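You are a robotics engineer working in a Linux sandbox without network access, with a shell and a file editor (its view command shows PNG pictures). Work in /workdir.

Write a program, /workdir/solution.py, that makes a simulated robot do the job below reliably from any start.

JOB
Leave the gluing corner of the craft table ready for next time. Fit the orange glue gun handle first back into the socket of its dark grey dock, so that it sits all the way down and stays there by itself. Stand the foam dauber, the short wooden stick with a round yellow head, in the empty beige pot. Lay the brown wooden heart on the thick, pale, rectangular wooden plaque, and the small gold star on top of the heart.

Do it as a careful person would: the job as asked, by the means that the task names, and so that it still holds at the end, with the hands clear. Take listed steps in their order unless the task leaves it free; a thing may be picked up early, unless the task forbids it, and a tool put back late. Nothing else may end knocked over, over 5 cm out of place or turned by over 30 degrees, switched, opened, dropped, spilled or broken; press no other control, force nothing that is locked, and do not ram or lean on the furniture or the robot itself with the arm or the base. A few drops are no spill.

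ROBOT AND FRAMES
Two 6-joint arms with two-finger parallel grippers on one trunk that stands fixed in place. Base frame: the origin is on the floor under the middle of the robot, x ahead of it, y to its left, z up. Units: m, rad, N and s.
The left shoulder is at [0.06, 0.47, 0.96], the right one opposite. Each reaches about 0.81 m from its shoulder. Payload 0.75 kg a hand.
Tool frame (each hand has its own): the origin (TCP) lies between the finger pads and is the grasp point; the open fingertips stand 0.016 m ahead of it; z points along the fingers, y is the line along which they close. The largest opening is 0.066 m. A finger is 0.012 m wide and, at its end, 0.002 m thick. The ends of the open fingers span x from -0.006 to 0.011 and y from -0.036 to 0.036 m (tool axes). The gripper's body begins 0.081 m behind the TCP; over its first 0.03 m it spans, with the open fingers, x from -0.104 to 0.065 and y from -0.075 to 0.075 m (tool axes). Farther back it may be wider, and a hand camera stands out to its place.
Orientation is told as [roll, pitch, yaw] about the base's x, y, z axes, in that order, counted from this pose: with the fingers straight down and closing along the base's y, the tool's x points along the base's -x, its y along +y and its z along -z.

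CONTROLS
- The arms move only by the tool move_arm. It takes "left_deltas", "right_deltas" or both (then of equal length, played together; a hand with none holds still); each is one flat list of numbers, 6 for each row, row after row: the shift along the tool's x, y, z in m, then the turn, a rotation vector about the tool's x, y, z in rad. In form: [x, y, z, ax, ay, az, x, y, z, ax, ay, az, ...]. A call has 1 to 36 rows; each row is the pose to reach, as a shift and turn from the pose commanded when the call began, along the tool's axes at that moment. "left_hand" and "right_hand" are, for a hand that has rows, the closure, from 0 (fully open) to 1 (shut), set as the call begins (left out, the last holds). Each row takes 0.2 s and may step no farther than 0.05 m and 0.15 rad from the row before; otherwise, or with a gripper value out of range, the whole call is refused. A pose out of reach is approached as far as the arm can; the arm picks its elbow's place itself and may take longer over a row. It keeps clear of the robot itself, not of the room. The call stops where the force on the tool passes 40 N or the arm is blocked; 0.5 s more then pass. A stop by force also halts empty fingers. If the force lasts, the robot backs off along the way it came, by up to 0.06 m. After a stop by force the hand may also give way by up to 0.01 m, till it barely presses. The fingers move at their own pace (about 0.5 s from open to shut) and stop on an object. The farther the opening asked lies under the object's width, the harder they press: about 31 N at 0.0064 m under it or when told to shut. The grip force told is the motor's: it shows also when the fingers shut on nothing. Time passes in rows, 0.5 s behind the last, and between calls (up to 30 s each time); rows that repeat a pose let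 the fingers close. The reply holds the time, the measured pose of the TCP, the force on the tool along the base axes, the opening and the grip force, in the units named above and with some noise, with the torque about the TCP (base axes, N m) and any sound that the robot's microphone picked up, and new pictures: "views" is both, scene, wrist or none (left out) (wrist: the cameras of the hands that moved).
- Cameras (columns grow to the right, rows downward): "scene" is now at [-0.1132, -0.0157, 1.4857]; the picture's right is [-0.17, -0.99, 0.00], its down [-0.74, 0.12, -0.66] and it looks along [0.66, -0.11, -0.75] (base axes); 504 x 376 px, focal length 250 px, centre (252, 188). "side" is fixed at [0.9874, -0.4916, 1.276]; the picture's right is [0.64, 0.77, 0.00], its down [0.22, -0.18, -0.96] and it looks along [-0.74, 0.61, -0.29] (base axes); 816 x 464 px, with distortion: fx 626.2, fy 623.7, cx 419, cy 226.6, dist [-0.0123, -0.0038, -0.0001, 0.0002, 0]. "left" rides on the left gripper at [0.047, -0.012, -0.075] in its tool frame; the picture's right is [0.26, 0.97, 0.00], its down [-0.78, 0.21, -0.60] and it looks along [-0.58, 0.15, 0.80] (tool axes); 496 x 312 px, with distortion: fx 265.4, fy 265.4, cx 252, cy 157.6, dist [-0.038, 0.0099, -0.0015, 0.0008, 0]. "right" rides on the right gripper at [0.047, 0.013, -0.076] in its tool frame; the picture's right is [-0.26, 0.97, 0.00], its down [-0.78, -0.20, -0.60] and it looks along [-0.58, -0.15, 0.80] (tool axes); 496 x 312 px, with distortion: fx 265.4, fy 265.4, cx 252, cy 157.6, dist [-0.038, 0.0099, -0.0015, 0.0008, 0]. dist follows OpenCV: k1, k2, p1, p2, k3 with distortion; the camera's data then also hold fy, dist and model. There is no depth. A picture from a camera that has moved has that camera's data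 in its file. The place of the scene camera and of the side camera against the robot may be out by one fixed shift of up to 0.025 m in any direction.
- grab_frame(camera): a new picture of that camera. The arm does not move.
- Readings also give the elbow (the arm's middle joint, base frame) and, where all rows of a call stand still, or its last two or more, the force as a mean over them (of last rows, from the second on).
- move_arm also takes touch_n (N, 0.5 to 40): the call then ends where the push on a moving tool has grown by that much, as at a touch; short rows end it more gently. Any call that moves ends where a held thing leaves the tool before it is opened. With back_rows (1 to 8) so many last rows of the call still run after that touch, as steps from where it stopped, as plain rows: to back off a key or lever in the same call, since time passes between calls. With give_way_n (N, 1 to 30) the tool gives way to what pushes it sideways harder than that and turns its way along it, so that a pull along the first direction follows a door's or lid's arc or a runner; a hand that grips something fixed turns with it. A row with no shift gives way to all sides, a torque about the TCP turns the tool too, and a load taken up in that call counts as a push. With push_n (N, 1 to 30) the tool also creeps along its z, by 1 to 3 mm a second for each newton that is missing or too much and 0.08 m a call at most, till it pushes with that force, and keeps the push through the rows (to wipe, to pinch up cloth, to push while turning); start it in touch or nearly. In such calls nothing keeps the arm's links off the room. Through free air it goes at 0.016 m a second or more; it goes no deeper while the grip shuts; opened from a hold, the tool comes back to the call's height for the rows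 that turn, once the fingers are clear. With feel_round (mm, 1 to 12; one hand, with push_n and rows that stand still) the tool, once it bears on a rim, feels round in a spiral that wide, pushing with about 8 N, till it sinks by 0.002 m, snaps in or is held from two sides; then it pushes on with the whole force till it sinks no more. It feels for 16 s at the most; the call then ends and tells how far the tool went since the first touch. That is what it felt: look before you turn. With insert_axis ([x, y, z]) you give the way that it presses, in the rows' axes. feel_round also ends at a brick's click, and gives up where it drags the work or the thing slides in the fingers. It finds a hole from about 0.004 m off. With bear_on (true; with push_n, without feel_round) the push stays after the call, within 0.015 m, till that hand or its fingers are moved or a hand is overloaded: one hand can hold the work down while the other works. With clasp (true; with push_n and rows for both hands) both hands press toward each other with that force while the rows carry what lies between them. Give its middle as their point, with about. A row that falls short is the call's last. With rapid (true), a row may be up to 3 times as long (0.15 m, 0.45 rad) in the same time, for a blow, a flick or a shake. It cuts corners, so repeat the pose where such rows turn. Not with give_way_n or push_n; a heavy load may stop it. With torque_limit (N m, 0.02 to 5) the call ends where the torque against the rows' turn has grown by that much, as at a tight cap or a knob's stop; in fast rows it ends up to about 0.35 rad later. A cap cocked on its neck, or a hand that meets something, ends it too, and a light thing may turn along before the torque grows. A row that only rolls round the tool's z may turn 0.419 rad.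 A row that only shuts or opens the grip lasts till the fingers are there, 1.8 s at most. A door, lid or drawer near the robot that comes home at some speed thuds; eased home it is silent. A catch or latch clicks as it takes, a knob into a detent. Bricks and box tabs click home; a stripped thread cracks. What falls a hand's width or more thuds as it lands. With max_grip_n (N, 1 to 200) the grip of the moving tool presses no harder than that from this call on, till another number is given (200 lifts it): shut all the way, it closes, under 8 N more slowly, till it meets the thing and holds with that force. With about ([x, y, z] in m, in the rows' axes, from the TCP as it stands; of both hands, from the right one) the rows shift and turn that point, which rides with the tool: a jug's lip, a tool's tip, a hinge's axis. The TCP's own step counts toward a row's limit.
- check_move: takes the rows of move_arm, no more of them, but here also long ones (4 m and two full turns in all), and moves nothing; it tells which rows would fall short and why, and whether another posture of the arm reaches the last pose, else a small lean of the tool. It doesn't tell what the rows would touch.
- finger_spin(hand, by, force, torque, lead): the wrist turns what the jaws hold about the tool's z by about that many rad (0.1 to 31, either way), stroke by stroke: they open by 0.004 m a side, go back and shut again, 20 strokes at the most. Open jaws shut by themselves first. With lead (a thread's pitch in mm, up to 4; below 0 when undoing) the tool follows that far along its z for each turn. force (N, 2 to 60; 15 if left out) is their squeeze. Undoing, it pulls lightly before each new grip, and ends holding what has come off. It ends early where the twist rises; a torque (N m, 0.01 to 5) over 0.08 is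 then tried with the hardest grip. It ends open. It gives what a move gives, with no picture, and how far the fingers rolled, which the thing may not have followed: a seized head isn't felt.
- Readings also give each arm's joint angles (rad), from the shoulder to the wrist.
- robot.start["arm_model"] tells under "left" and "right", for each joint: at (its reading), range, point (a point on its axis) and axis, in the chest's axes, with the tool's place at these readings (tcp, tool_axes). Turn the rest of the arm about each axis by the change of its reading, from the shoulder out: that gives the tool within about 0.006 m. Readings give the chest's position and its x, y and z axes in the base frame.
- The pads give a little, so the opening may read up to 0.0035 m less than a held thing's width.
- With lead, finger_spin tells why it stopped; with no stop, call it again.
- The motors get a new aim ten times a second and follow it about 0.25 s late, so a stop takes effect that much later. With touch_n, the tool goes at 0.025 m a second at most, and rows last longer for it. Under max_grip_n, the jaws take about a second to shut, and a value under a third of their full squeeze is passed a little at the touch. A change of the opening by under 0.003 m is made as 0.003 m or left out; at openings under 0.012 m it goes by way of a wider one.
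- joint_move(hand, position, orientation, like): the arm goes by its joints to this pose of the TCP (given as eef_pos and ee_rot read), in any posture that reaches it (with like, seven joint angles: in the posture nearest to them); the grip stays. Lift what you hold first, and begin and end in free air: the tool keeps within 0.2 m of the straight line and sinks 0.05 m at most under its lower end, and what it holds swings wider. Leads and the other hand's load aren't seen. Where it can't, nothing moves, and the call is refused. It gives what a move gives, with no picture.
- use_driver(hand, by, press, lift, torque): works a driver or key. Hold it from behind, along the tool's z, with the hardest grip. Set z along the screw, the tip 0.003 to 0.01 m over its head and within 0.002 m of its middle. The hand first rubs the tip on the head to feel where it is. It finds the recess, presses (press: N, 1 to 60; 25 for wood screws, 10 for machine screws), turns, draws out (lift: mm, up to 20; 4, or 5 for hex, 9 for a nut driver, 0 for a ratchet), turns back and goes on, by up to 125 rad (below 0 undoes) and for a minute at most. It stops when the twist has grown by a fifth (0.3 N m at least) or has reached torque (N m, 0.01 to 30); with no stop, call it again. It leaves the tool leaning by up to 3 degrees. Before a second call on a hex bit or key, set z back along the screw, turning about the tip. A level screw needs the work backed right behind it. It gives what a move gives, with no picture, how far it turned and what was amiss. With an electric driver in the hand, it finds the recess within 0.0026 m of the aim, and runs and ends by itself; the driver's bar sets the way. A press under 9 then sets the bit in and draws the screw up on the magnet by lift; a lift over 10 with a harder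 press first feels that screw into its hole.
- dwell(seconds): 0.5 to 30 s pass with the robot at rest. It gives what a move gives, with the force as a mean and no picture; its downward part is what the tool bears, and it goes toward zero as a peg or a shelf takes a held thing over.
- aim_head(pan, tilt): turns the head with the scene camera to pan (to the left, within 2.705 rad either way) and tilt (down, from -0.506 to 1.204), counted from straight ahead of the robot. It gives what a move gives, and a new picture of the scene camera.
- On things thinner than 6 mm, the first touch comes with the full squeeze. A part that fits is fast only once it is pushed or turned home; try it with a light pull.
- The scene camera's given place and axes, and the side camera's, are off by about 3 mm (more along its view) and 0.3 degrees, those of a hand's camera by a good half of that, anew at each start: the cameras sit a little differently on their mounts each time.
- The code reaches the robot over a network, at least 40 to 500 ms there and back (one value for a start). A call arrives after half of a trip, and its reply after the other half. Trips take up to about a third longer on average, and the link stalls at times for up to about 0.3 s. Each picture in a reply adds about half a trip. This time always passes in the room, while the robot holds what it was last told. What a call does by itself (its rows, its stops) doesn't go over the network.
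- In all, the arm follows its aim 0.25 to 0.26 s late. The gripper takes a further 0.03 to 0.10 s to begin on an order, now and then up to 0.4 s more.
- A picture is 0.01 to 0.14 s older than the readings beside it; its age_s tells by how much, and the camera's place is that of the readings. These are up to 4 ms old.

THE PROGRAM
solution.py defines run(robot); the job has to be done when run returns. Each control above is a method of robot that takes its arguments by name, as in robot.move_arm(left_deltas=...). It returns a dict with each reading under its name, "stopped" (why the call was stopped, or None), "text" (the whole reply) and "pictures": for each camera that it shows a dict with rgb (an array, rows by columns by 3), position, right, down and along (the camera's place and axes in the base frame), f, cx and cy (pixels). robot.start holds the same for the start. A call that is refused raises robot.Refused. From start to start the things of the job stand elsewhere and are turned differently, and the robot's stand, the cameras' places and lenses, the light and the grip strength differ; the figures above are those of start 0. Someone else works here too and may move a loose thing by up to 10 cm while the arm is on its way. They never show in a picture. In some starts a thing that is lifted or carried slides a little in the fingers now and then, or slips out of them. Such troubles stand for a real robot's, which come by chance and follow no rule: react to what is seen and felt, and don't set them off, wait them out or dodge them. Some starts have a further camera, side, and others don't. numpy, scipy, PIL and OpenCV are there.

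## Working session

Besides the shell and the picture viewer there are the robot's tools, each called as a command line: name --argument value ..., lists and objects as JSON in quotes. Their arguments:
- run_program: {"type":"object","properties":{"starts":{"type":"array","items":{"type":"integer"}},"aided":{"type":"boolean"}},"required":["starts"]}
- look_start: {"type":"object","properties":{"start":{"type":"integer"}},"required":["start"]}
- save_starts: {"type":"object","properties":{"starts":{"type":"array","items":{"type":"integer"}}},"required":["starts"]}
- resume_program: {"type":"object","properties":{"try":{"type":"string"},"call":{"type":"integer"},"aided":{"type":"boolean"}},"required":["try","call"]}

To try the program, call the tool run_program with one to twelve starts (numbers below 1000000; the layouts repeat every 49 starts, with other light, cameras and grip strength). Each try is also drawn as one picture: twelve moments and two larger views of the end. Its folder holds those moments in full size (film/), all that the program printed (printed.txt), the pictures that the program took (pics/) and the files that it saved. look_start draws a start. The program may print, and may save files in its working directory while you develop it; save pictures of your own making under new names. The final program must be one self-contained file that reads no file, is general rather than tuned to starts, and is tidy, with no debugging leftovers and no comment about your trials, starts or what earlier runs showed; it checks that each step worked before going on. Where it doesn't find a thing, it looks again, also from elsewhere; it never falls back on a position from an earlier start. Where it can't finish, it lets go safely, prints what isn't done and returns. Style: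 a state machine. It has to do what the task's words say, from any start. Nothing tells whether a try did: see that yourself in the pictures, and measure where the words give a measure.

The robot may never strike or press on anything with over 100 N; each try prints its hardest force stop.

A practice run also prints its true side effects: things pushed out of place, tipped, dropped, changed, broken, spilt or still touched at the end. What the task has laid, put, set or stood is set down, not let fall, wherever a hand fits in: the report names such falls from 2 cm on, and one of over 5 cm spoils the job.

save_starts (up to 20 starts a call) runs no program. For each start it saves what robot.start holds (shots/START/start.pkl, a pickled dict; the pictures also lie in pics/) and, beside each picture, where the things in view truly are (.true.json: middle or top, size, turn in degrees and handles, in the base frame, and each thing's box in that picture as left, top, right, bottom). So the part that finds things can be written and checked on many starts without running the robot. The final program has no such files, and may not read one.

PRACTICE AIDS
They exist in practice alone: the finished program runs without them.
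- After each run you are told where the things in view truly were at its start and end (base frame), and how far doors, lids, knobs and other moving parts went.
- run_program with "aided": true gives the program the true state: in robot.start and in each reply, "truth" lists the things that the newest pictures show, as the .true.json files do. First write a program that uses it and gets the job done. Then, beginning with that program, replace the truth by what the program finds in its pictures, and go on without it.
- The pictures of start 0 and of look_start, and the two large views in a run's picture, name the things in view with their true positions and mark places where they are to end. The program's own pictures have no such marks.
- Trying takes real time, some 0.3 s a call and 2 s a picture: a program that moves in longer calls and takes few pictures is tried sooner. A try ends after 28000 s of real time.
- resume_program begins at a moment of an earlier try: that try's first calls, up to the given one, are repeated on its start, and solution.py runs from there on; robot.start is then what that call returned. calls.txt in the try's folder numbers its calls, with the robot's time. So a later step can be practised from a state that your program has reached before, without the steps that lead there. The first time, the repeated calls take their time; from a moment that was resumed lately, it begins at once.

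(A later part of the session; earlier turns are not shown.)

```bash
cd /workdir; cat src/p1_geometry.py src/p2_shapes.py
```

```text
"""Tidies the gluing corner: gun into its dock, dauber into its pot, heart on the plaque, star on the heart.

The things are found by matching their known shapes to the edges and colours in the pictures.
One Kalman filter holds their poses together with the errors of the arms and cameras.
A state machine (class Job) takes the steps in order and checks each by touch and by sight.
"""
import copy
import enum
import itertools
import math
from collections import Counter, namedtuple

import cv2
import numpy as np
from numpy.linalg import inv, norm
from scipy.spatial import ConvexHull, cKDTree
from scipy.spatial.transform import Rotation

# ---------------------------------------------------------------------------------- geometry

X, Y, Z = np.eye(3)
DEG = math.pi / 180
TABLE = 0.86                                # height of the craft table
WORK_AREA = ((0.24, -0.38), (0.76, 0.38))   # the part of it that lies before the robot
SIDES = ('left', 'right')
OTHER = {'left': 'right', 'right': 'left'}


def unit(v):
    return v / np.maximum(norm(v, axis=-1, keepdims=True), 1e-12)


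def turn(vector):
    """The pose that turns by a rotation vector."""
    T = np.eye(4)
    T[:3, :3] = cv2.Rodrigues(np.array(vector, float))[0]
    return T


def shift(vector):
    T = np.eye(4)
    T[:3, 3] = vector
    return T


def apply(T, points):
    return np.asarray(points) @ T[:3, :3].T + T[:3, 3]


def nudge(T, step):
    """T shifted by step[:3] and turned about its own origin by step[3:], in its parent's axes."""
    out = turn(step[3:]) @ T
    out[:3, 3] = T[:3, 3] + step[:3]
    return out


def difference(A, B):
    """The step that nudges pose B into pose A."""
    R = A[:3, :3] @ B[:3, :3].T
    axis = np.array([R[2, 1] - R[1, 2], R[0, 2] - R[2, 0], R[1, 0] - R[0, 1]]) / 2
    sine = norm(axis)
    angle = math.atan2(sine, (np.trace(R) - 1) / 2)
    return np.concatenate([A[:3, 3] - B[:3, 3], axis * angle / max(sine, 1e-12)])


def cheaper(*options):
    """Of several pairs of cost and choice, the first with the lowest cost."""
    return min(options, key=lambda option: option[0])


def grid(low, high, step):
    """Points at height zero that cover a rectangle."""
    xs, ys = (np.arange(a, b + 1e-9, step) for a, b in zip(low, high))
    return np.array([(x, y, 0.0) for x in xs for y in ys])


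def corners(low, high):
    return np.array(list(itertools.product(*zip(low, high))), float)


def circle(axis, count):
    """Unit vectors spread round an axis."""
    u = X if abs(axis[2]) > 0.9 else Z
    angles = (np.arange(count) + 0.5) * 2 * math.pi / count
    return np.outer(np.cos(angles), u) + np.outer(np.sin(angles), np.cross(axis, u))


class Solids:
    """A union of convex bodies, each given by its corners."""

    def __init__(self, bodies, spacing=0.008):
        planes = [np.unique(ConvexHull(body).equations.round(7), axis=0) for body in bodies]
        self.first = np.cumsum([0] + [len(p) for p in planes[:-1]])
        self.normals, self.offsets = np.hsplit(np.concatenate(planes), [3])
        self.frames = [self._frame(body, p, spacing) for body, p in zip(bodies, planes)]
        self.points = np.concatenate(self.frames)
        self.corners = np.concatenate(bodies)

    @staticmethod
    def _frame(body, planes, spacing):
        """Points along the edges of one body."""
        on_plane = np.abs(body @ planes[:, :3].T + planes[:, 3]) < 1e-6
        points = [body]
        for i, j in itertools.combinations(range(len(body)), 2):
            if (on_plane[i] & on_plane[j]).sum() >= 2:
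                points.append(np.linspace(body[i], body[j], int(norm(body[i] - body[j]) / spacing) + 2)[1:-1])
        return np.concatenate(points)

    def gaps(self, points):
        """How far each of the points stays outside, at least; negative inside."""
        return np.maximum.reduceat(self.normals @ points.T + self.offsets, self.first).min(0)

    def gap(self, points):
        return self.gaps(points).min() if len(points) else 1.0

    def hides(self, eye, points, margin=-0.0008):
        """Which of the points lie behind a body, grown by the margin, as seen from the eye."""
        length = norm(eye - points, axis=1)
        rate = self.normals @ unit(eye - points).T
        cut = -(self.normals @ points.T + self.offsets - margin) / np.where(abs(rate) < 1e-9, 1e-9, rate)
        enter = np.maximum.reduceat(np.where(rate <= -1e-9, cut, 0.002), self.first)
        leave = np.minimum.reduceat(np.where(rate > -1e-9, cut, length), self.first)
        return (np.maximum(enter, 0.002) < leave).any(0)


# ---------------------------------------------------------------------------------- the arms

SHOULDER = {'left': np.array([0.06, 0.47, 0.96]), 'right': np.array([0.06, -0.47, 0.96])}
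UPPER_ARM, FOREARM, HAND = np.array([0.0595, 0, 0.3]), 0.3, 0.1997
FINGERS_DOWN = turn(math.pi * Y)
OPEN = 0.066
PARKED = np.array([0, -0.28, 1.40, 0, 2.02, 0])
JOINT_LIMITS = np.array([(-1.9, -1.0, 0.74, -2.2, 0.40, -2.78), (1.9, 1.08, 2.40, 2.2, 2.03, 2.78)])
JOINT_COMFORT = np.array([(-1.6, -0.7, 1.12, -1.9, 0.70, -2.48), (1.6, 0.78, 2.10, 1.9, 1.73, 2.48)])
STRETCHED = 0.95   # with the elbow straighter than this, the joints' friction alone may read as a force stop

UPPER_ARM_BODY = Solids([corners((-0.035, -0.045, 0.05), (0.035, 0.045, 0.3)),
                         corners((-0.035, -0.05, 0.26), (0.09, 0.05, 0.335))], 0.03)
FOREARM_BODY = Solids([corners((-0.03, -0.045, -0.03), (0.03, 0.045, 0.19)),
                       corners((-0.035, -0.04, 0.19), (0.035, 0.04, 0.325))], 0.03)
HAND_BODY = Solids([corners((-0.030, -0.076, -0.098), (0.036, 0.076, -0.068)),
                    corners((-0.106, -0.030, -0.137), (-0.030, 0.030, -0.086)),
                    corners((0.036, -0.027, -0.097), (0.067, 0.027, -0.068)),
                    corners((-0.036, -0.036, -0.225), (0.036, 0.036, -0.098))], 0.015)
FINGER_TIP = np.array([(0.0083, 0, 0.016), (-0.0017, 0, 0.016)])
FINGER_ROOT = np.array([(0.0244, 0, -0.042), (-0.0225, 0, -0.042)])
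FINGER_FACE = np.vstack([np.linspace(*FINGER_TIP, 20), *np.linspace(FINGER_TIP, FINGER_ROOT, 60)])
FINGER_BODY = Solids([np.vstack([FINGER_TIP, FINGER_TIP + 0.0025 * Y, FINGER_ROOT + 0.0058 * Y,
                                 [(0.0198, 0.0272, -0.042), (-0.0170, 0.0272, -0.042)]]),
                      corners((-0.026, 0.0058, -0.070), (0.026, 0.028, -0.042)),
                      corners((0.026, 0.0058, -0.070), (0.034, 0.022, -0.052))], 0.004)


def link_poses(side, q):
    """The poses of upper arm, forearm and tool at the joint angles q."""
    upper = shift(SHOULDER[side]) @ turn(q[0] * Z) @ turn(q[1] * Y)
    fore = upper @ shift(UPPER_ARM) @ turn(q[2] * Y)
    tool = fore @ shift(FOREARM * Z) @ turn(q[3] * Z) @ turn(q[4] * Y) @ turn(q[5] * Z) @ shift(HAND * Z)
    return upper, fore, tool


def tool_pose(side, q):
    return link_poses(side, q)[2]


def joint_angles(side, T):
    """The joint angles, elbow up, for one tool pose or an array of them."""
    wrist = T[..., :3, 3] - HAND * T[..., :3, 2] - SHOULDER[side]
    upper, offset = norm(UPPER_ARM), math.atan2(UPPER_ARM[0], UPPER_ARM[2])
    bend = np.arccos(np.clip(((wrist ** 2).sum(-1) - upper ** 2 - FOREARM ** 2) / (2 * upper * FOREARM), -1, 1))
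    waist = np.arctan2(wrist[..., 1], wrist[..., 0])
    lean = (np.arctan2(norm(wrist[..., :2], axis=-1), wrist[..., 2])
            - np.arctan2(FOREARM * np.sin(bend), upper + FOREARM * np.cos(bend)))
    cw, sw, cp, sp = (f(a)[..., None] for a in (waist, lean + bend) for f in (np.cos, np.sin))
    ahead, across = cw * T[..., 0, :3] + sw * T[..., 1, :3], cw * T[..., 1, :3] - sw * T[..., 0, :3]
    below, along = cp * ahead - sp * T[..., 2, :3], sp * ahead + cp * T[..., 2, :3]
    return np.stack([waist, lean - offset, bend + offset, np.arctan2(across[..., 2], below[..., 2]),
                     np.arccos(np.clip(along[..., 2], -1, 1)), np.arctan2(along[..., 1], -along[..., 0])], -1)


def strain(side, T, slack=0.0):
    """The cost of tool poses for the arm; infinite near the limits of its joints, less so with slack (rad)."""
    q = joint_angles(side, T)
    inside = ((q >= JOINT_LIMITS[0] - slack) & (q <= JOINT_LIMITS[1] + slack)).all(-1)
    outside_comfort = (q - np.clip(q, *JOINT_COMFORT)) / 0.3
    stretch = np.maximum(STRETCHED - q[..., 2], 0) / 0.07
    return np.where(inside, outside_comfort ** 2 @ [1, 1, 1.5, 1, 1, 1] + stretch ** 2, np.inf)


def finger_poses(tool, opening):
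    """The poses of both fingers; the second is the mirror image of the first."""
    return [tool @ np.diag([1, sign, 1, 1]) @ shift(opening / 2 * Y) for sign in (1, -1)]


def arm_parts(side, q, opening):
    """Pairs of body and pose that make up an arm, the fingers last."""
    upper, fore, tool = link_poses(side, q)
    return [(UPPER_ARM_BODY, upper), (FOREARM_BODY, fore), (HAND_BODY, tool),
            *((FINGER_BODY, T) for T in finger_poses(tool, opening))]


# ---------------------------------------------------------------------------------- the things

# Ranges of log brightness, log red/green and log green/blue, each against the table's colour.
# A second set of ranges is for the look of a surface that mirrors the light.
BLACK, GREY = ((-2.50, -0.75), (-0.25, 0.35), (-0.45, 0.20)), ((-1.50, -0.12), (-0.22, 0.14), (-0.45, 0.02))
COLOURS = {
    'orange': [((-0.85, 0.15), (0.16, 0.95), (0.14, 0.90)), ((0.05, 0.30), (0.08, 0.20), (0.14, 0.40))],
    'gold': [((-0.90, 0.25), (-0.10, 0.60), (0.23, 1.40)), ((0.12, 0.30), (-0.20, -0.05), (-0.25, -0.05))],
    'dark': [BLACK, GREY],
    'black': [BLACK],
    'grey': [GREY],
    'yellow': [((-0.80, 0.20), (-0.10, 0.40), (0.33, 1.40))],
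    'beige': [((-0.90, 0.10), (0.02, 0.45), (0.05, 0.58))],
    'shade': [((-2.20, -0.35), (0.02, 0.45), (-0.08, 0.45))],
    'brown': [((-0.95, -0.08), (0.15, 0.65), (-0.08, 0.30))],
    'plain': [((-1.60, 0.30), (-0.25, 0.65), (-0.45, 0.16))],
    'pale': [((-0.25, 0.20), (-0.06, 0.10), (-0.10, 0.14))],
}
SMOOTH, CREASE, TUBE = range(3)


class Shape:
    """A thing's bodies, sample points on its edges, and spots of known colour.

    An edge sample has a direction, the normals of the two faces that meet there and a radius of rounding.
    """

    def __init__(self, symmetry=1):
        self.symmetry = symmetry
        self.rests = [np.eye(4)]
        self._bodies, self._edges, self._spots = [], [], []

    def line(self, a, b, normal1, normal2, count, radius=0.0, kind=CREASE):
        for u in (np.arange(count) + 0.5) / max(count, 1):
            self._edges.append(np.r_[a + (b - a) * u, unit(b - a), normal1, normal2, radius, kind])

    def ring(self, centre, axis, size, count, radius=0.0, kind=SMOOTH, facing=1):
        for out in circle(axis, count):
            self._edges.append(np.r_[centre + (size - radius) * out - radius * axis, np.cross(axis, out),
                                     axis, facing * out, radius, kind])

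    def box(self, low, high, counts=(0, 0, 0), radius=0.0, kind=SMOOTH):
        low, high = np.array(low), np.array(high)
        self._bodies.append(corners(low + 0.2 * radius, high - 0.2 * radius))
        half = np.diag((high - low) / 2 - radius)
        for k, a, b in itertools.product(range(3), (-1, 1), (-1, 1)):
            u, v = a * half[k - 1], b * half[k - 2]
            middle = (low + high) / 2 + u + v
            self.line(middle - half[k], middle + half[k], unit(u), unit(v), counts[k], radius, kind)

    def rod(self, a, b, size, count=0, rim=(0, 0), radius=0.001):
        a, b = np.array(a), np.array(b)
        axis = unit(b - a)
        self._bodies.append(np.vstack([end + size * circle(axis, 12) for end in (a, b)]))
        for sign, end, samples in zip((-1, 1), (a, b), rim):
            self.line(a, b, sign * axis, 0 * axis, count, size, TUBE)
            self.ring(end, sign * axis, size, samples, radius)

    def outline(self, points, top, spacing, bottom=None):
        """The upper, and maybe the lower, edges of a wall that runs anticlockwise through the points."""
        for a, b in zip(points, np.roll(points, -1, 0)):
            out, count = np.cross(unit(b - a), Z), math.ceil(norm(b - a) / spacing)
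            self.line(a + top * Z, b + top * Z, Z, out, count)
            if bottom is not None:
                self.line(a + bottom * Z, b + bottom * Z, -Z, out, count, kind=SMOOTH)

    def slab(self, points, top):
        self._bodies.append(np.vstack([points, points + top * Z]))

    def spots(self, colour, points, depth=0.0):
        """Points that show in this colour; they lie up to depth under the surface."""
        self._spots += [np.r_[point, depth, list(COLOURS).index(colour)] for point in points]

    def finish(self):
        edges, spots = np.array(self._edges), np.array(self._spots)
        self.point, self.along, self.normal1, self.normal2 = np.hsplit(edges[:, :12], 4)
        self.radius, self.kind = edges[:, 12], edges[:, 13]
        self.spot, self.spot_depth, self.spot_colour = spots[:, :3], spots[:, 3], spots[:, 4].astype(int)
        self.solids = Solids(self._bodies)
        self.height = self.solids.corners[:, 2].max()
        self.middle = self.solids.points.mean(0)
        self.is_flat = self.height < 0.02
        self.extent = norm(self.solids.points[:, :2], axis=1).max()
        return self

    def contour(self, eye):
        """The points and directions of the edges that face the eye."""
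        sight = unit(eye - self.point)
        a, b = (self.normal1 * sight).sum(1), (self.normal2 * sight).sum(1)
        tube, crease = self.kind == TUBE, (self.kind == CREASE) & (a > 0) & (b > 0)
        between, out = unit(self.normal1 + self.normal2), unit(np.cross(self.along, sight))
        out *= np.sign((np.where(tube[:, None], self.along, out) * between).sum(1))[:, None]
        points = self.point + self.radius[:, None] * np.where(crease[:, None], between, out)
        shown = tube | crease | (a * b < 0)
        return points[shown], self.along[shown]


def rectangle(x0, x1, half_width):
    return np.array([(x0, -half_width, 0), (x1, -half_width, 0), (x1, half_width, 0), (x0, half_width, 0)])


BARREL_HEIGHT, BARREL_RADIUS = 0.1186, 0.0188
SOCKET_FLOOR, SOCKET_RIM = 0.016, 0.042
POT_FLOOR, POT_RIM = 0.004, 0.080
HEART_TOP, PLAQUE_TOP, STAR_TOP = 0.010, 0.014, 0.004
TRIGGER = np.linspace((0.0315, 0, 0.060), (0.0315, 0, 0.095), 8)
HALF_HEART = np.array([(0, -34.4, 0), (35.9, 4.2, 0), (37.4, 8, 0), (38.3, 12.5, 0), (37.6, 16.8, 0), (30.6, 29.6, 0),
                       (26.2, 33.1, 0), (21, 34.6, 0), (15.5, 33.3, 0), (0, 23, 0)]) / 1000


def gun_shape():
    """Origin under the middle of the foot, x toward the nozzle."""
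    shape, z = Shape(), BARREL_HEIGHT
    shape.box((-0.025, -0.015, 0), (0.025, 0.015, 0.030), (8, 6, 4), 0.003)
    shape.box((-0.0186, -0.0128, 0.028), (0.0168, 0.0128, z), (0, 0, 12), 0.007)
    shape.rod((-0.0398, 0, z), (0.0703, 0, z), BARREL_RADIUS, 16, (24, 24), 0.003)
    shape.box((0.027, -0.006, 0.060), (0.036, 0.006, 0.100))
    shape.rod((0.070, 0, z - 0.003), (0.084, 0, z - 0.003), 0.011)
    shape.rod((0.084, 0, z - 0.004), (0.098, 0, z - 0.004), 0.006)
    shape.rod((-0.085, 0, z), (-0.040, 0, z), 0.0055)
    on_axis = np.linspace((-0.03, 0, z), (0.06, 0, z), 12)
    shape.spots('orange', on_axis + 0.011 * np.tile(circle(X, 4), (3, 1)), 0.035)
    shape.spots('orange', [(0, 0, h) for h in np.linspace(0.045, 0.09, 4)], 0.03)
    shape.spots('dark', [(x, y, 0.015) for x in (-0.017, 0, 0.017) for y in (-0.007, 0.007)], 0.025)
    shape.rests += [shift(0.015 * Z) @ turn(sign * 88 * DEG * X) for sign in (1, -1)]
    return shape.finish()


def dock_shape():
    """Origin on the table under the middle of the socket, x toward the drip pad."""
    shape = Shape()
    shape.box((-0.0615, -0.0603, 0), (0.1403, 0.0603, 0.0115), (20, 12, 0), 0.003)
    shape.box((-0.0322, -0.0218, 0.004), (0.0322, 0.0218, SOCKET_RIM), (8, 6, 4), 0.003)
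    shape.box((0.045, -0.053, 0.010), (0.075, -0.030, 0.026))
    shape.outline(rectangle(-0.0295, 0.0295, 0.019)[::-1], SOCKET_RIM, 0.007)
    shape.outline(rectangle(0.067, 0.130, 0.030), 0.015, 0.008)
    shape.spots('orange', grid((0.08, -0.018), (0.12, 0.018), 0.018) + 0.015 * Z)
    shape.spots('grey', [(x, y, 0.013) for x in (-0.05, -0.01, 0.03, 0.09, 0.125) for y in (-0.046, 0.046)])
    shape.spots('black', [(x, 0, SOCKET_RIM) for x in (-0.015, 0, 0.015)])
    return shape.finish()


def dauber_shape():
    shape = Shape(symmetry=0)
    shape.rod((0, 0, 0), (0, 0, 0.0214), 0.0177, 4, (24, 24), 0.002)
    shape.rod((0, 0, 0.0214), (0, 0, 0.100), 0.0076, 16, (0, 12))
    shape.spots('yellow', 0.011 * circle(Z, 8) + 0.011 * Z, 0.022)
    shape.spots('beige', [h * Z for h in np.linspace(0.04, 0.094, 6)], 0.025)
    shape.rests.append(shift(0.0203 * Z) @ turn(97.4 * DEG * Y))
    return shape.finish()


def pot_shape():
    shape = Shape(symmetry=0)
    shape.rod((0, 0, 0), (0, 0, POT_RIM), 0.0274, 10, (0, 24))
    shape.ring(0 * Z, -Z, 0.0259, 24, 0.001)
    shape.ring(POT_RIM * Z, Z, 0.0243, 32, kind=CREASE, facing=-1)
    shape.spots('shade', 0.013 * circle(Z, 6) + POT_RIM * Z)
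    shape.spots('beige', np.vstack([0.022 * circle(Z, 8) + h * Z for h in (0.015, 0.035)]), 0.012)
    return shape.finish()


def heart_shape():
    """The y axis points from the tip to the notch."""
    shape = Shape()
    shape.outline(np.vstack([HALF_HEART, HALF_HEART[-2:0:-1] * (-1, 1, 1)]), HEART_TOP, 0.005, bottom=0)
    for half in (HALF_HEART, HALF_HEART * (-1, 1, 1)):
        shape.slab(half, HEART_TOP)
        shape.spots('brown', 0.7 * np.vstack([half[[1, 4, 6]], np.linspace(half[0], half[1], 4)[:3]]) + HEART_TOP * Z)
    return shape.finish()


def plaque_shape():
    shape = Shape(symmetry=2)
    shape.box((-0.0546, -0.0422, 0), (0.0546, 0.0422, PLAQUE_TOP), (16, 12, 0), 0.001, CREASE)
    shape.spots('pale', grid((-0.045, -0.03), (0.045, 0.03), 0.03) + PLAQUE_TOP * Z)
    return shape.finish()


def star_shape():
    """One of the five tips points along y."""
    shape = Shape(symmetry=5)
    angles = np.radians(90 + 36 * np.arange(10))
    points = np.c_[np.cos(angles), np.sin(angles), 0 * angles] * np.tile([0.0192, 0.0087], 5)[:, None]
    shape.outline(points, STAR_TOP, 0.005, bottom=0)
    for k in range(0, 10, 2):
        shape.slab(np.array([points[k - 1], points[k], points[k + 1], -0.3 * points[k]]), STAR_TOP)
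    shape.spots('gold', np.vstack([0.35 * points[::2], 0 * Z]) + STAR_TOP * Z)
    shape.spots('plain', 2.3 * points[1::2] + STAR_TOP * Z)
    return shape.finish()


SHAPES = {'dock': dock_shape(), 'gun': gun_shape(), 'heart': heart_shape(), 'pot': pot_shape(),
          'dauber': dauber_shape(), 'plaque': plaque_shape(), 'star': star_shape()}

# A step puts a thing on a support, with its origin at seat in the support's frame. On its way there it
# passes a rim of that height over the seat, and it counts as done within play of the seat.
Step = namedtuple('Step', 'thing support seat rim play words')
STEPS = (
    Step('gun', 'dock', SOCKET_FLOOR * Z, SOCKET_RIM - SOCKET_FLOOR, 0.008, 'the glue gun in its dock'),
    Step('dauber', 'pot', POT_FLOOR * Z, POT_RIM - POT_FLOOR, 0.018, 'the foam dauber in the pot'),
    Step('heart', 'plaque', PLAQUE_TOP * Z, 0.0, 0.014, 'the heart on the plaque'),
    Step('star', 'heart', HEART_TOP * Z + 0.002 * Y, 0.0, 0.011, 'the star on the heart'),
)
HOVER = 0.022   # how far over the rim a thing arrives
CONTAINER = {step.thing: step.support for step in STEPS if step.rim}
# What else than the table a thing may be found on, and how high.
BEARERS = {'gun': [('dock', SOCKET_FLOOR), ('dock', 0.012)],
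           'dauber': [('pot', POT_FLOOR), ('dock', 0.012)],
           'heart': [('plaque', PLAQUE_TOP), ('dock', 0.012)],
           'star': [('heart', HEART_TOP), ('plaque', PLAQUE_TOP), ('dock', 0.012)]}

# The table's fittings, in the dock's frame: the corner of its top, the racks with cards and seals,
# and the spaces of the tall tools and of the dock's cord.
TABLE_EDGES = np.array([0.32, 0.30])
CORNER = Solids([corners((-0.14, -0.21, -1), (*TABLE_EDGES, 1))], 1.0)
RACKS = [corners((-0.3, -0.2, -0.1), (0.045, -0.075, 0.016)), corners((0.11, -0.195, -0.1), (0.29, -0.145, 0.016))]
FITTINGS = Solids(RACKS + [corners((-0.6, -1.0, -0.1), (0.36, -0.33, 0.25)),
                           corners((-0.5, -0.1, -0.1), (-0.08, 0.1, 0.11))], 1.0)

# ---------------------------------------------------------------------------------- grasps

# Tool poses in a thing's frame, their costs, and the shifts from which the fingers slide in level;
# the openings to come and to go with; the range of widths that a good hold reads; and the squeeze.
Grasps = namedtuple('Grasps', 'poses costs entries opening release widths force')
PAD = np.array([0.003, 0, 0.004])


def pinch(heading, tilt, flip):
    """The tool pointing down, its tip swung by tilt toward the heading, and maybe turned half round."""
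    return turn(heading * Z) @ turn(-tilt * Y) @ FINGERS_DOWN @ turn(flip * math.pi * Z)


def flat_pinch(point, heading, tilt, flip, thickness):
    """A pinch of a flat thing, and how far its fingers reach back and ahead of the point within that thickness.

    The lowest corners of the fingertips are at the height of the point.
    """
    tool = pinch(heading, tilt, flip)
    face = apply(tool, FINGER_FACE)
    lowest = face[:, 2].min()
    along = face[face[:, 2] < lowest + thickness] @ (math.cos(heading), math.sin(heading), 0)
    return shift(point - lowest * Z) @ tool, along.min(), along.max()


def gun_grasps():
    """Across the barrel, with the shut fingers clear of handle and trigger; or across foot or lower handle."""
    keep_off = Solids([SHAPES['gun'].solids.frames[k] for k in (1, 3)], 1.0)
    rolls = [sign * roll for roll in (12, 24, 36, 48, 60, 72, 78, 84, 90, 102) for sign in (1, -1)]
    for x, pitch, roll, flip in itertools.product(np.arange(-0.03, 0.061, 0.01), range(-70, 71, 10), [0, *rolls], (0, 1)):
        tool = shift((x, 0, BARREL_HEIGHT)) @ turn(roll * DEG * X) @ pinch(0, pitch * DEG, flip) @ shift(-PAD + 0.002 * Z)
        if all(keep_off.gap(apply(T, FINGER_FACE)) > 0 for T in finger_poses(tool, 2 * BARREL_RADIUS)):
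            yield tool, ((x - 0.01) / 0.03) ** 2 + (pitch / 55) ** 2 + min((roll / 30) ** 2, 3) + 0.3 * flip, 0 * X
    for heading, tilt, flip in itertools.product((90, -90), range(36, 145, 6), (0, 1)):
        tool, cost = pinch(heading * DEG, tilt * DEG, flip) @ shift(-PAD - 0.002 * Z), ((tilt - 90) / 45) ** 2 + 0.3 * flip
        for skew in (0, -10, 10, -20, 20):
            yield shift(0.016 * Z) @ turn(skew * DEG * Y) @ tool, cost + 7 + abs(skew) / 8, 0 * X
        if tilt >= 80:
            yield shift((-0.001, 0, 0.045)) @ tool, cost + 5, 0 * X


def dauber_grasps():
    """Across the stick near its end; less deep, or nearer the head, for a dauber that lies on the table."""
    for heading, tilt, flip in itertools.product(range(0, 360, 15), range(0, 141, 10), (0, 1)):
        tool, cost = pinch(heading * DEG, tilt * DEG, flip) @ shift(-PAD), min(((tilt - 10) / 35) ** 2, 4) + 0.6 * flip
        if tilt <= 80:
            yield shift(0.088 * Z) @ tool @ shift(-0.002 * Z), cost, 0 * X
        if tilt >= 30:
            yield shift(0.088 * Z) @ tool @ shift(-0.006 * Z), cost + 1, 0 * X
            yield shift(0.055 * Z) @ tool @ shift(-0.005 * Z), cost + 1, 0 * X


def heart_grasps():
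    """The heart is as wide as the fingers open. They take the slim wedge between a lobe and the side opposite."""
    for sign, tilt, flip in itertools.product((1, -1), range(-35, 46, 5), (0, 1)):
        heading, middle = (90 + 35 * sign) * DEG, (0.0078 * sign, 0.0039, 0.0015)
        tool, _, ahead = flat_pinch(middle, heading, tilt * DEG, flip, 0.008)
        inward, leftward, _ = turn(heading * Z)[:3, :3].T
        yield (shift(-ahead * inward) @ tool, ((tilt - 10) / 22) ** 2 + 0.5 * flip,
               -0.022 * inward + 0.002 * sign * leftward)


def star_grasps():
    """Across the star, square to one of its tips, where it is narrowest to the touch."""
    for heading, tilt, flip in itertools.product(range(18, 360, 36), range(-40, 41, 5), (0, 1)):
        tool, back, ahead = flat_pinch(0 * Z, 0, tilt * DEG, flip, 0.003)
        yield turn(heading * DEG * Z) @ shift(-(back + ahead) / 2 * X) @ tool, (tilt / 15) ** 2 + 0.5 * flip, 0 * X


def entry_pose(name, thing, tool):
    """The pose at which the open fingers come down beside a thing, to hold it with the tool at the given pose."""
    grasps, grasp = GRASPS[name], inv(thing) @ tool
    nearest = norm(grasps.poses[:, :3, :3] - grasp[:3, :3], axis=(1, 2)).argmin()
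    return shift(thing[:3, :3] @ grasps.entries[nearest]) @ tool


def grasp_set(name, candidates, opening, *rest):
    """Those of the candidates in which the open hand is clear of the thing itself."""
    points = SHAPES[name].solids.points
    kept = [(tool, cost, entry) for tool, cost, entry in candidates
            if HAND_BODY.gap(apply(inv(tool), points)) > 0.007
            and all(FINGER_BODY.gap(apply(inv(T), points - entry)) > 0.0025 for T in finger_poses(tool, opening))]
    return Grasps(*(np.array(column) for column in zip(*kept)), opening, *rest)


GRASPS = {'gun': grasp_set('gun', gun_grasps(), OPEN, OPEN, (0.028, 0.061), 200),
          'dauber': grasp_set('dauber', dauber_grasps(), 0.058, 0.034, (0.008, 0.020), 200),
          'heart': grasp_set('heart', heart_grasps(), OPEN, OPEN, (0.050, 0.067), 20),
          'star': grasp_set('star', star_grasps(), 0.054, 0.044, (0.022, 0.037), 200)}
```

```bash
cd /workdir; cat src/p3_pictures.py
```

```text
# ---------------------------------------------------------------------------------- pictures

ORIENTATIONS = 8


class View:
    """One picture as from a pinhole camera. World.prepare sets its pose and what the robot hides."""

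    def __init__(self, camera, picture):
        self.camera = camera
        self.focal = np.array([picture['f'], picture.get('fy', picture['f'])], float)
        self.centre = np.array([picture['cx'], picture['cy']], float) - 0.5
        rgb = np.ascontiguousarray(picture['rgb'][..., :3])
        if 'dist' in picture:
            matrix = np.array([[self.focal[0], 0, self.centre[0]], [0, self.focal[1], self.centre[1]], [0, 0, 1]])
            rgb = cv2.undistort(rgb, matrix, np.array(picture['dist'], float))
        self.size = np.array(rgb.shape[1::-1])
        self.rgb = cv2.GaussianBlur(rgb.astype(np.float32), (0, 0), 0.5)
        self.image = cv2.GaussianBlur(np.sqrt(rgb.astype(np.float32) / 255), (0, 0), 0.6)
        self.given = shift(picture['position'])
        self.given[:3, :3] = Rotation.from_matrix(np.c_[picture['right'], picture['down'], picture['along']]).as_matrix()
        self.pose = self.given
        self.blocked = np.zeros(rgb.shape[:2], np.uint8)
        self.table_colour, self.grain = np.median(self.rgb, (0, 1)), 0.003
        self._maps = {}

    @property
    def eye(self):
        return self.pose[:3, 3]

    def local(self, points):
        return (points - self.eye) @ self.pose[:3, :3]

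    def project(self, points):
        local = self.local(points)
        pixels = local[..., :2] / np.maximum(local[..., 2:], 0.005) * self.focal + self.centre
        return np.where(local[..., 2:] > 0.005, pixels, -999.0)

    def pixel_size(self, point):
        return max(self.local(point)[2], 0.03) / self.focal[0]

    def across(self, points, directions):
        """For edges: their normals in the picture, and how far they move along these per metre of shift."""
        local = self.local(points)
        rates = np.eye(2, 3) - local[:, :2, None] / local[:, None, 2:] * Z
        rates = (rates * self.focal[:, None] / local[:, None, 2:]) @ self.pose[:3, :3].T
        normals = unit(np.einsum('nij,nj->ni', rates, directions))[:, ::-1] * (1, -1)
        return normals, np.einsum('ni,nij->nj', normals, rates)

    @staticmethod
    def at(image, pixels):
        if pixels.size == 0:
            return np.zeros(pixels.shape[:-1] + image.shape[2:])
        flat = pixels.astype(np.float32).reshape(len(pixels), -1, 2)
        values = cv2.remap(image, flat, None, cv2.INTER_LINEAR, borderMode=cv2.BORDER_REPLICATE)
        return values.reshape(pixels.shape[:-1] + image.shape[2:])

    def shows(self, points):
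        """Which points fall into the picture and beside the robot."""
        pixels = self.project(points)
        columns, rows = np.clip(pixels + 0.5, 0, self.size - 1).astype(int).T
        return ((pixels > 3) & (pixels < self.size - 4)).all(1) & (self.blocked[rows, columns] == 0)

    def block(self, points, margin):
        """Marks the part of the picture that a convex body covers, with a margin in pixels."""
        pixels = self.project(points[self.local(points)[:, 2] > 0.008])
        if len(pixels) > 2:
            hull = cv2.convexHull(np.round(pixels).astype(np.int32))
            cv2.fillConvexPoly(self.blocked, hull, 255)
            cv2.polylines(self.blocked, [hull], True, 255, int(2 * margin + 1))

    def fork(self):
        """A copy in which more can be blocked."""
        twin = copy.copy(self)
        twin.blocked, twin._maps = self.blocked.copy(), {}
        return twin

    def sample_table(self, points, earlier):
        """Takes the table's colour and the strength of its grain from points on it, or else from an earlier view."""
        pixels = self.project(points)
        if len(pixels) >= 40:
            colours = self.at(self.rgb, pixels)
            self.table_colour = np.median(colours[colours[:, 1] >= np.percentile(colours[:, 1], 30)], 0)
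            step = self.at(self.image, pixels + 0.35) - self.at(self.image, pixels - 0.35)
            self.grain = float(np.clip(np.percentile(norm(step, axis=1), 35), 0.002, 0.008))
        elif earlier:
            self.table_colour, self.grain = earlier
        self._maps = {}
        return self.table_colour, self.grain

    def find_edges(self, pixels, normals, reach):
        """The offsets along the normals, and the strengths, of the likeliest edges within reach."""
        steps = np.arange(-reach - 1, reach + 1.01, 0.5)
        lines = pixels[:, None] + steps[:, None] * normals[:, None]
        along = (normals[:, ::-1] * (1, -1))[:, None]
        profile = sum(self.at(self.image, lines + k * along) for k in (-1, 0, 1)) / 3
        slope = norm(profile[:, 2:] - profile[:, :-2], axis=2)
        before, middle, after, steps = slope[:, :-2], slope[:, 1:-1], slope[:, 2:], steps[2:-2]
        merit = (middle >= before) * (middle >= after) * np.sqrt(middle) * np.exp(-(steps / reach) ** 2)
        best = np.arange(len(pixels)), merit.argmax(1)
        bend = np.minimum(before[best] - 2 * middle[best] + after[best], -1e-6)
        offsets = steps[best[1]] + np.clip(0.25 * (before[best] - after[best]) / bend, -0.5, 0.5)
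        return offsets, np.where(merit[best] > 0, middle[best], 0)

    def sureness(self, strengths):
        """From 0 to 1: how far edges of these strengths stand out from the grain."""
        return strengths ** 2 / (strengths ** 2 + (3 * self.grain) ** 2)

    def _framed(self, maps, neutral):
        maps = np.where(self.blocked == 0, np.array(maps, np.float32), np.float32(neutral))
        maps[:, [0, -1], :] = maps[:, :, [0, -1]] = neutral
        return maps

    def edge_maps(self, tolerance):
        """For each orientation: how surely an edge lies within the tolerance (pixels) of each pixel."""
        if tolerance not in self._maps:
            dx, dy = (cv2.Sobel(self.image, cv2.CV_32F, k, 1 - k, scale=1 / 8) for k in (1, 0))
            angles = np.arange(ORIENTATIONS) * math.pi / ORIENTATIONS
            slopes = np.array([norm(dx * math.cos(a) + dy * math.sin(a), axis=2) for a in angles])
            slopes = np.maximum(slopes - 1.4 * np.roll(slopes, ORIENTATIONS // 2, 0), 0) * (self.blocked == 0)
            disc = cv2.getStructuringElement(cv2.MORPH_ELLIPSE, (2 * (tolerance // 2) + 1,) * 2)
            self._maps[tolerance] = self._framed(
                [cv2.GaussianBlur(cv2.dilate(s / (s + 4 * self.grain), disc), (0, 0), 0.3 + 0.35 * tolerance)
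                 for s in slopes.astype(np.float32)], 0.15)
        return self._maps[tolerance]

    def colour_maps(self):
        """For each of COLOURS: how well each pixel fits it."""
        if 'colours' not in self._maps:
            red, green, blue = np.log((self.rgb + 12) / (self.table_colour + 12)).transpose(2, 0, 1)
            measures = ((red, 0.15), (red - green, 0.05), (green - blue, 0.07))

            def fit(ranges):
                return np.exp(-sum(((value - np.clip(value, *bounds)) / soft) ** 2
                                   for (value, soft), bounds in zip(measures, ranges)))

            self._maps['colours'] = self._framed([np.max([*map(fit, looks)], 0) for looks in COLOURS.values()], 0.35)
        return self._maps['colours']

    def mean_of(self, maps, layers, points, offsets):
        """For each offset: the mean that the maps hold at the points shifted by it, each point in its own layer."""
        local = self.local(points).T.astype(np.float32)[:, None] + (offsets @ self.pose[:3, :3]).T.astype(np.float32)[..., None]
        depth = np.maximum(local[2], np.float32(0.005))
        column, row = (np.clip(local[k] / depth * np.float32(self.focal[k]) + np.float32(self.centre[k] + 0.5),
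                               0, self.size[k] - 1).astype(np.int32) for k in (0, 1))
        return maps.ravel()[(layers * self.size[1] + row) * self.size[0] + column].mean(1)

    def colour_fit(self, spots, colours, offsets):
        """For each offset: how well the spots, shifted by it, show all of their colours."""
        fits = [self.mean_of(self.colour_maps(), colour, spots[colours == colour], offsets) for colour in set(colours)]
        return np.prod(fits, 0) ** (1 / len(fits))

    def edge_layers(self, points, directions):
        normals = self.across(points, directions)[0]
        return np.round(np.arctan2(normals[:, 1], normals[:, 0]) * ORIENTATIONS / math.pi).astype(int) % ORIENTATIONS

    def match(self, name, pose, offsets, tolerance):
        """How well a thing fits the picture when its pose is shifted by each of the offsets."""
        shape = SHAPES[name]
        colour = self.colour_fit(apply(pose, shape.spot), shape.spot_colour, offsets)
        scores = np.zeros(len(offsets))
        likely = np.flatnonzero(colour > 0.42)
        tiles = np.floor(offsets[likely] / 0.12) @ (1, 100, 10000)
        for tile in np.unique(tiles):
            group = likely[tiles == tile]
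            middle = offsets[group].mean(0)
            eye = apply(inv(pose), self.eye - middle)
            points, directions = shape.contour(eye)
            keep = np.flatnonzero(~shape.solids.hides(eye, points))
            if len(keep) < 8:
                continue
            keep = keep[::len(keep) // 70 + 1]
            points, directions = apply(pose, points[keep]), directions[keep] @ pose[:3, :3].T
            layers = self.edge_layers(points + middle, directions)
            edges = self.mean_of(self.edge_maps(tolerance), layers, points, offsets[group])
            scores[group] = (0.15 + edges) * colour[group] ** (2 if name == 'star' else 0.7)
        return scores

    def candidates(self, name, poses, offsets, count):
        """The best-fitting distinct poses among all of the poses, each shifted by all of the offsets."""
        tolerance = int(np.clip(round(0.003 / self.pixel_size(poses[0][:3, 3] + offsets.mean(0))), 1, 7))
        found = []
        for pose in poses:
            scores = self.match(name, pose, offsets, tolerance)
            for _ in range(3):
                k = scores.argmax()
                if scores[k] > 0.2:
                    found.append((scores[k], shift(offsets[k]) @ pose))
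                scores[norm(offsets - offsets[k], axis=1) < 0.012] = 0
        distinct = []
        for _, pose in sorted(found, key=lambda item: -item[0]):
            steps = [difference(pose, other) for other in distinct]
            if len(distinct) < count and all(norm(step[:3]) > 0.008 or norm(step[3:]) > 0.3 for step in steps):
                distinct.append(pose)
        return distinct


def resting_poses(name, height, rest):
    """A thing that rests this way at the origin of a surface of this height, in all of its turns."""
    shape = SHAPES[name]
    period = 2 * math.pi if rest[2, 2] < 0.9 else 2 * math.pi / shape.symmetry if shape.symmetry else 0.01
    yaws = np.linspace(0, period, math.ceil(period * max(shape.extent, 0.03) / 0.006), endpoint=False)
    return [shift(height * Z) @ turn(yaw * Z) @ rest for yaw in yaws]
```

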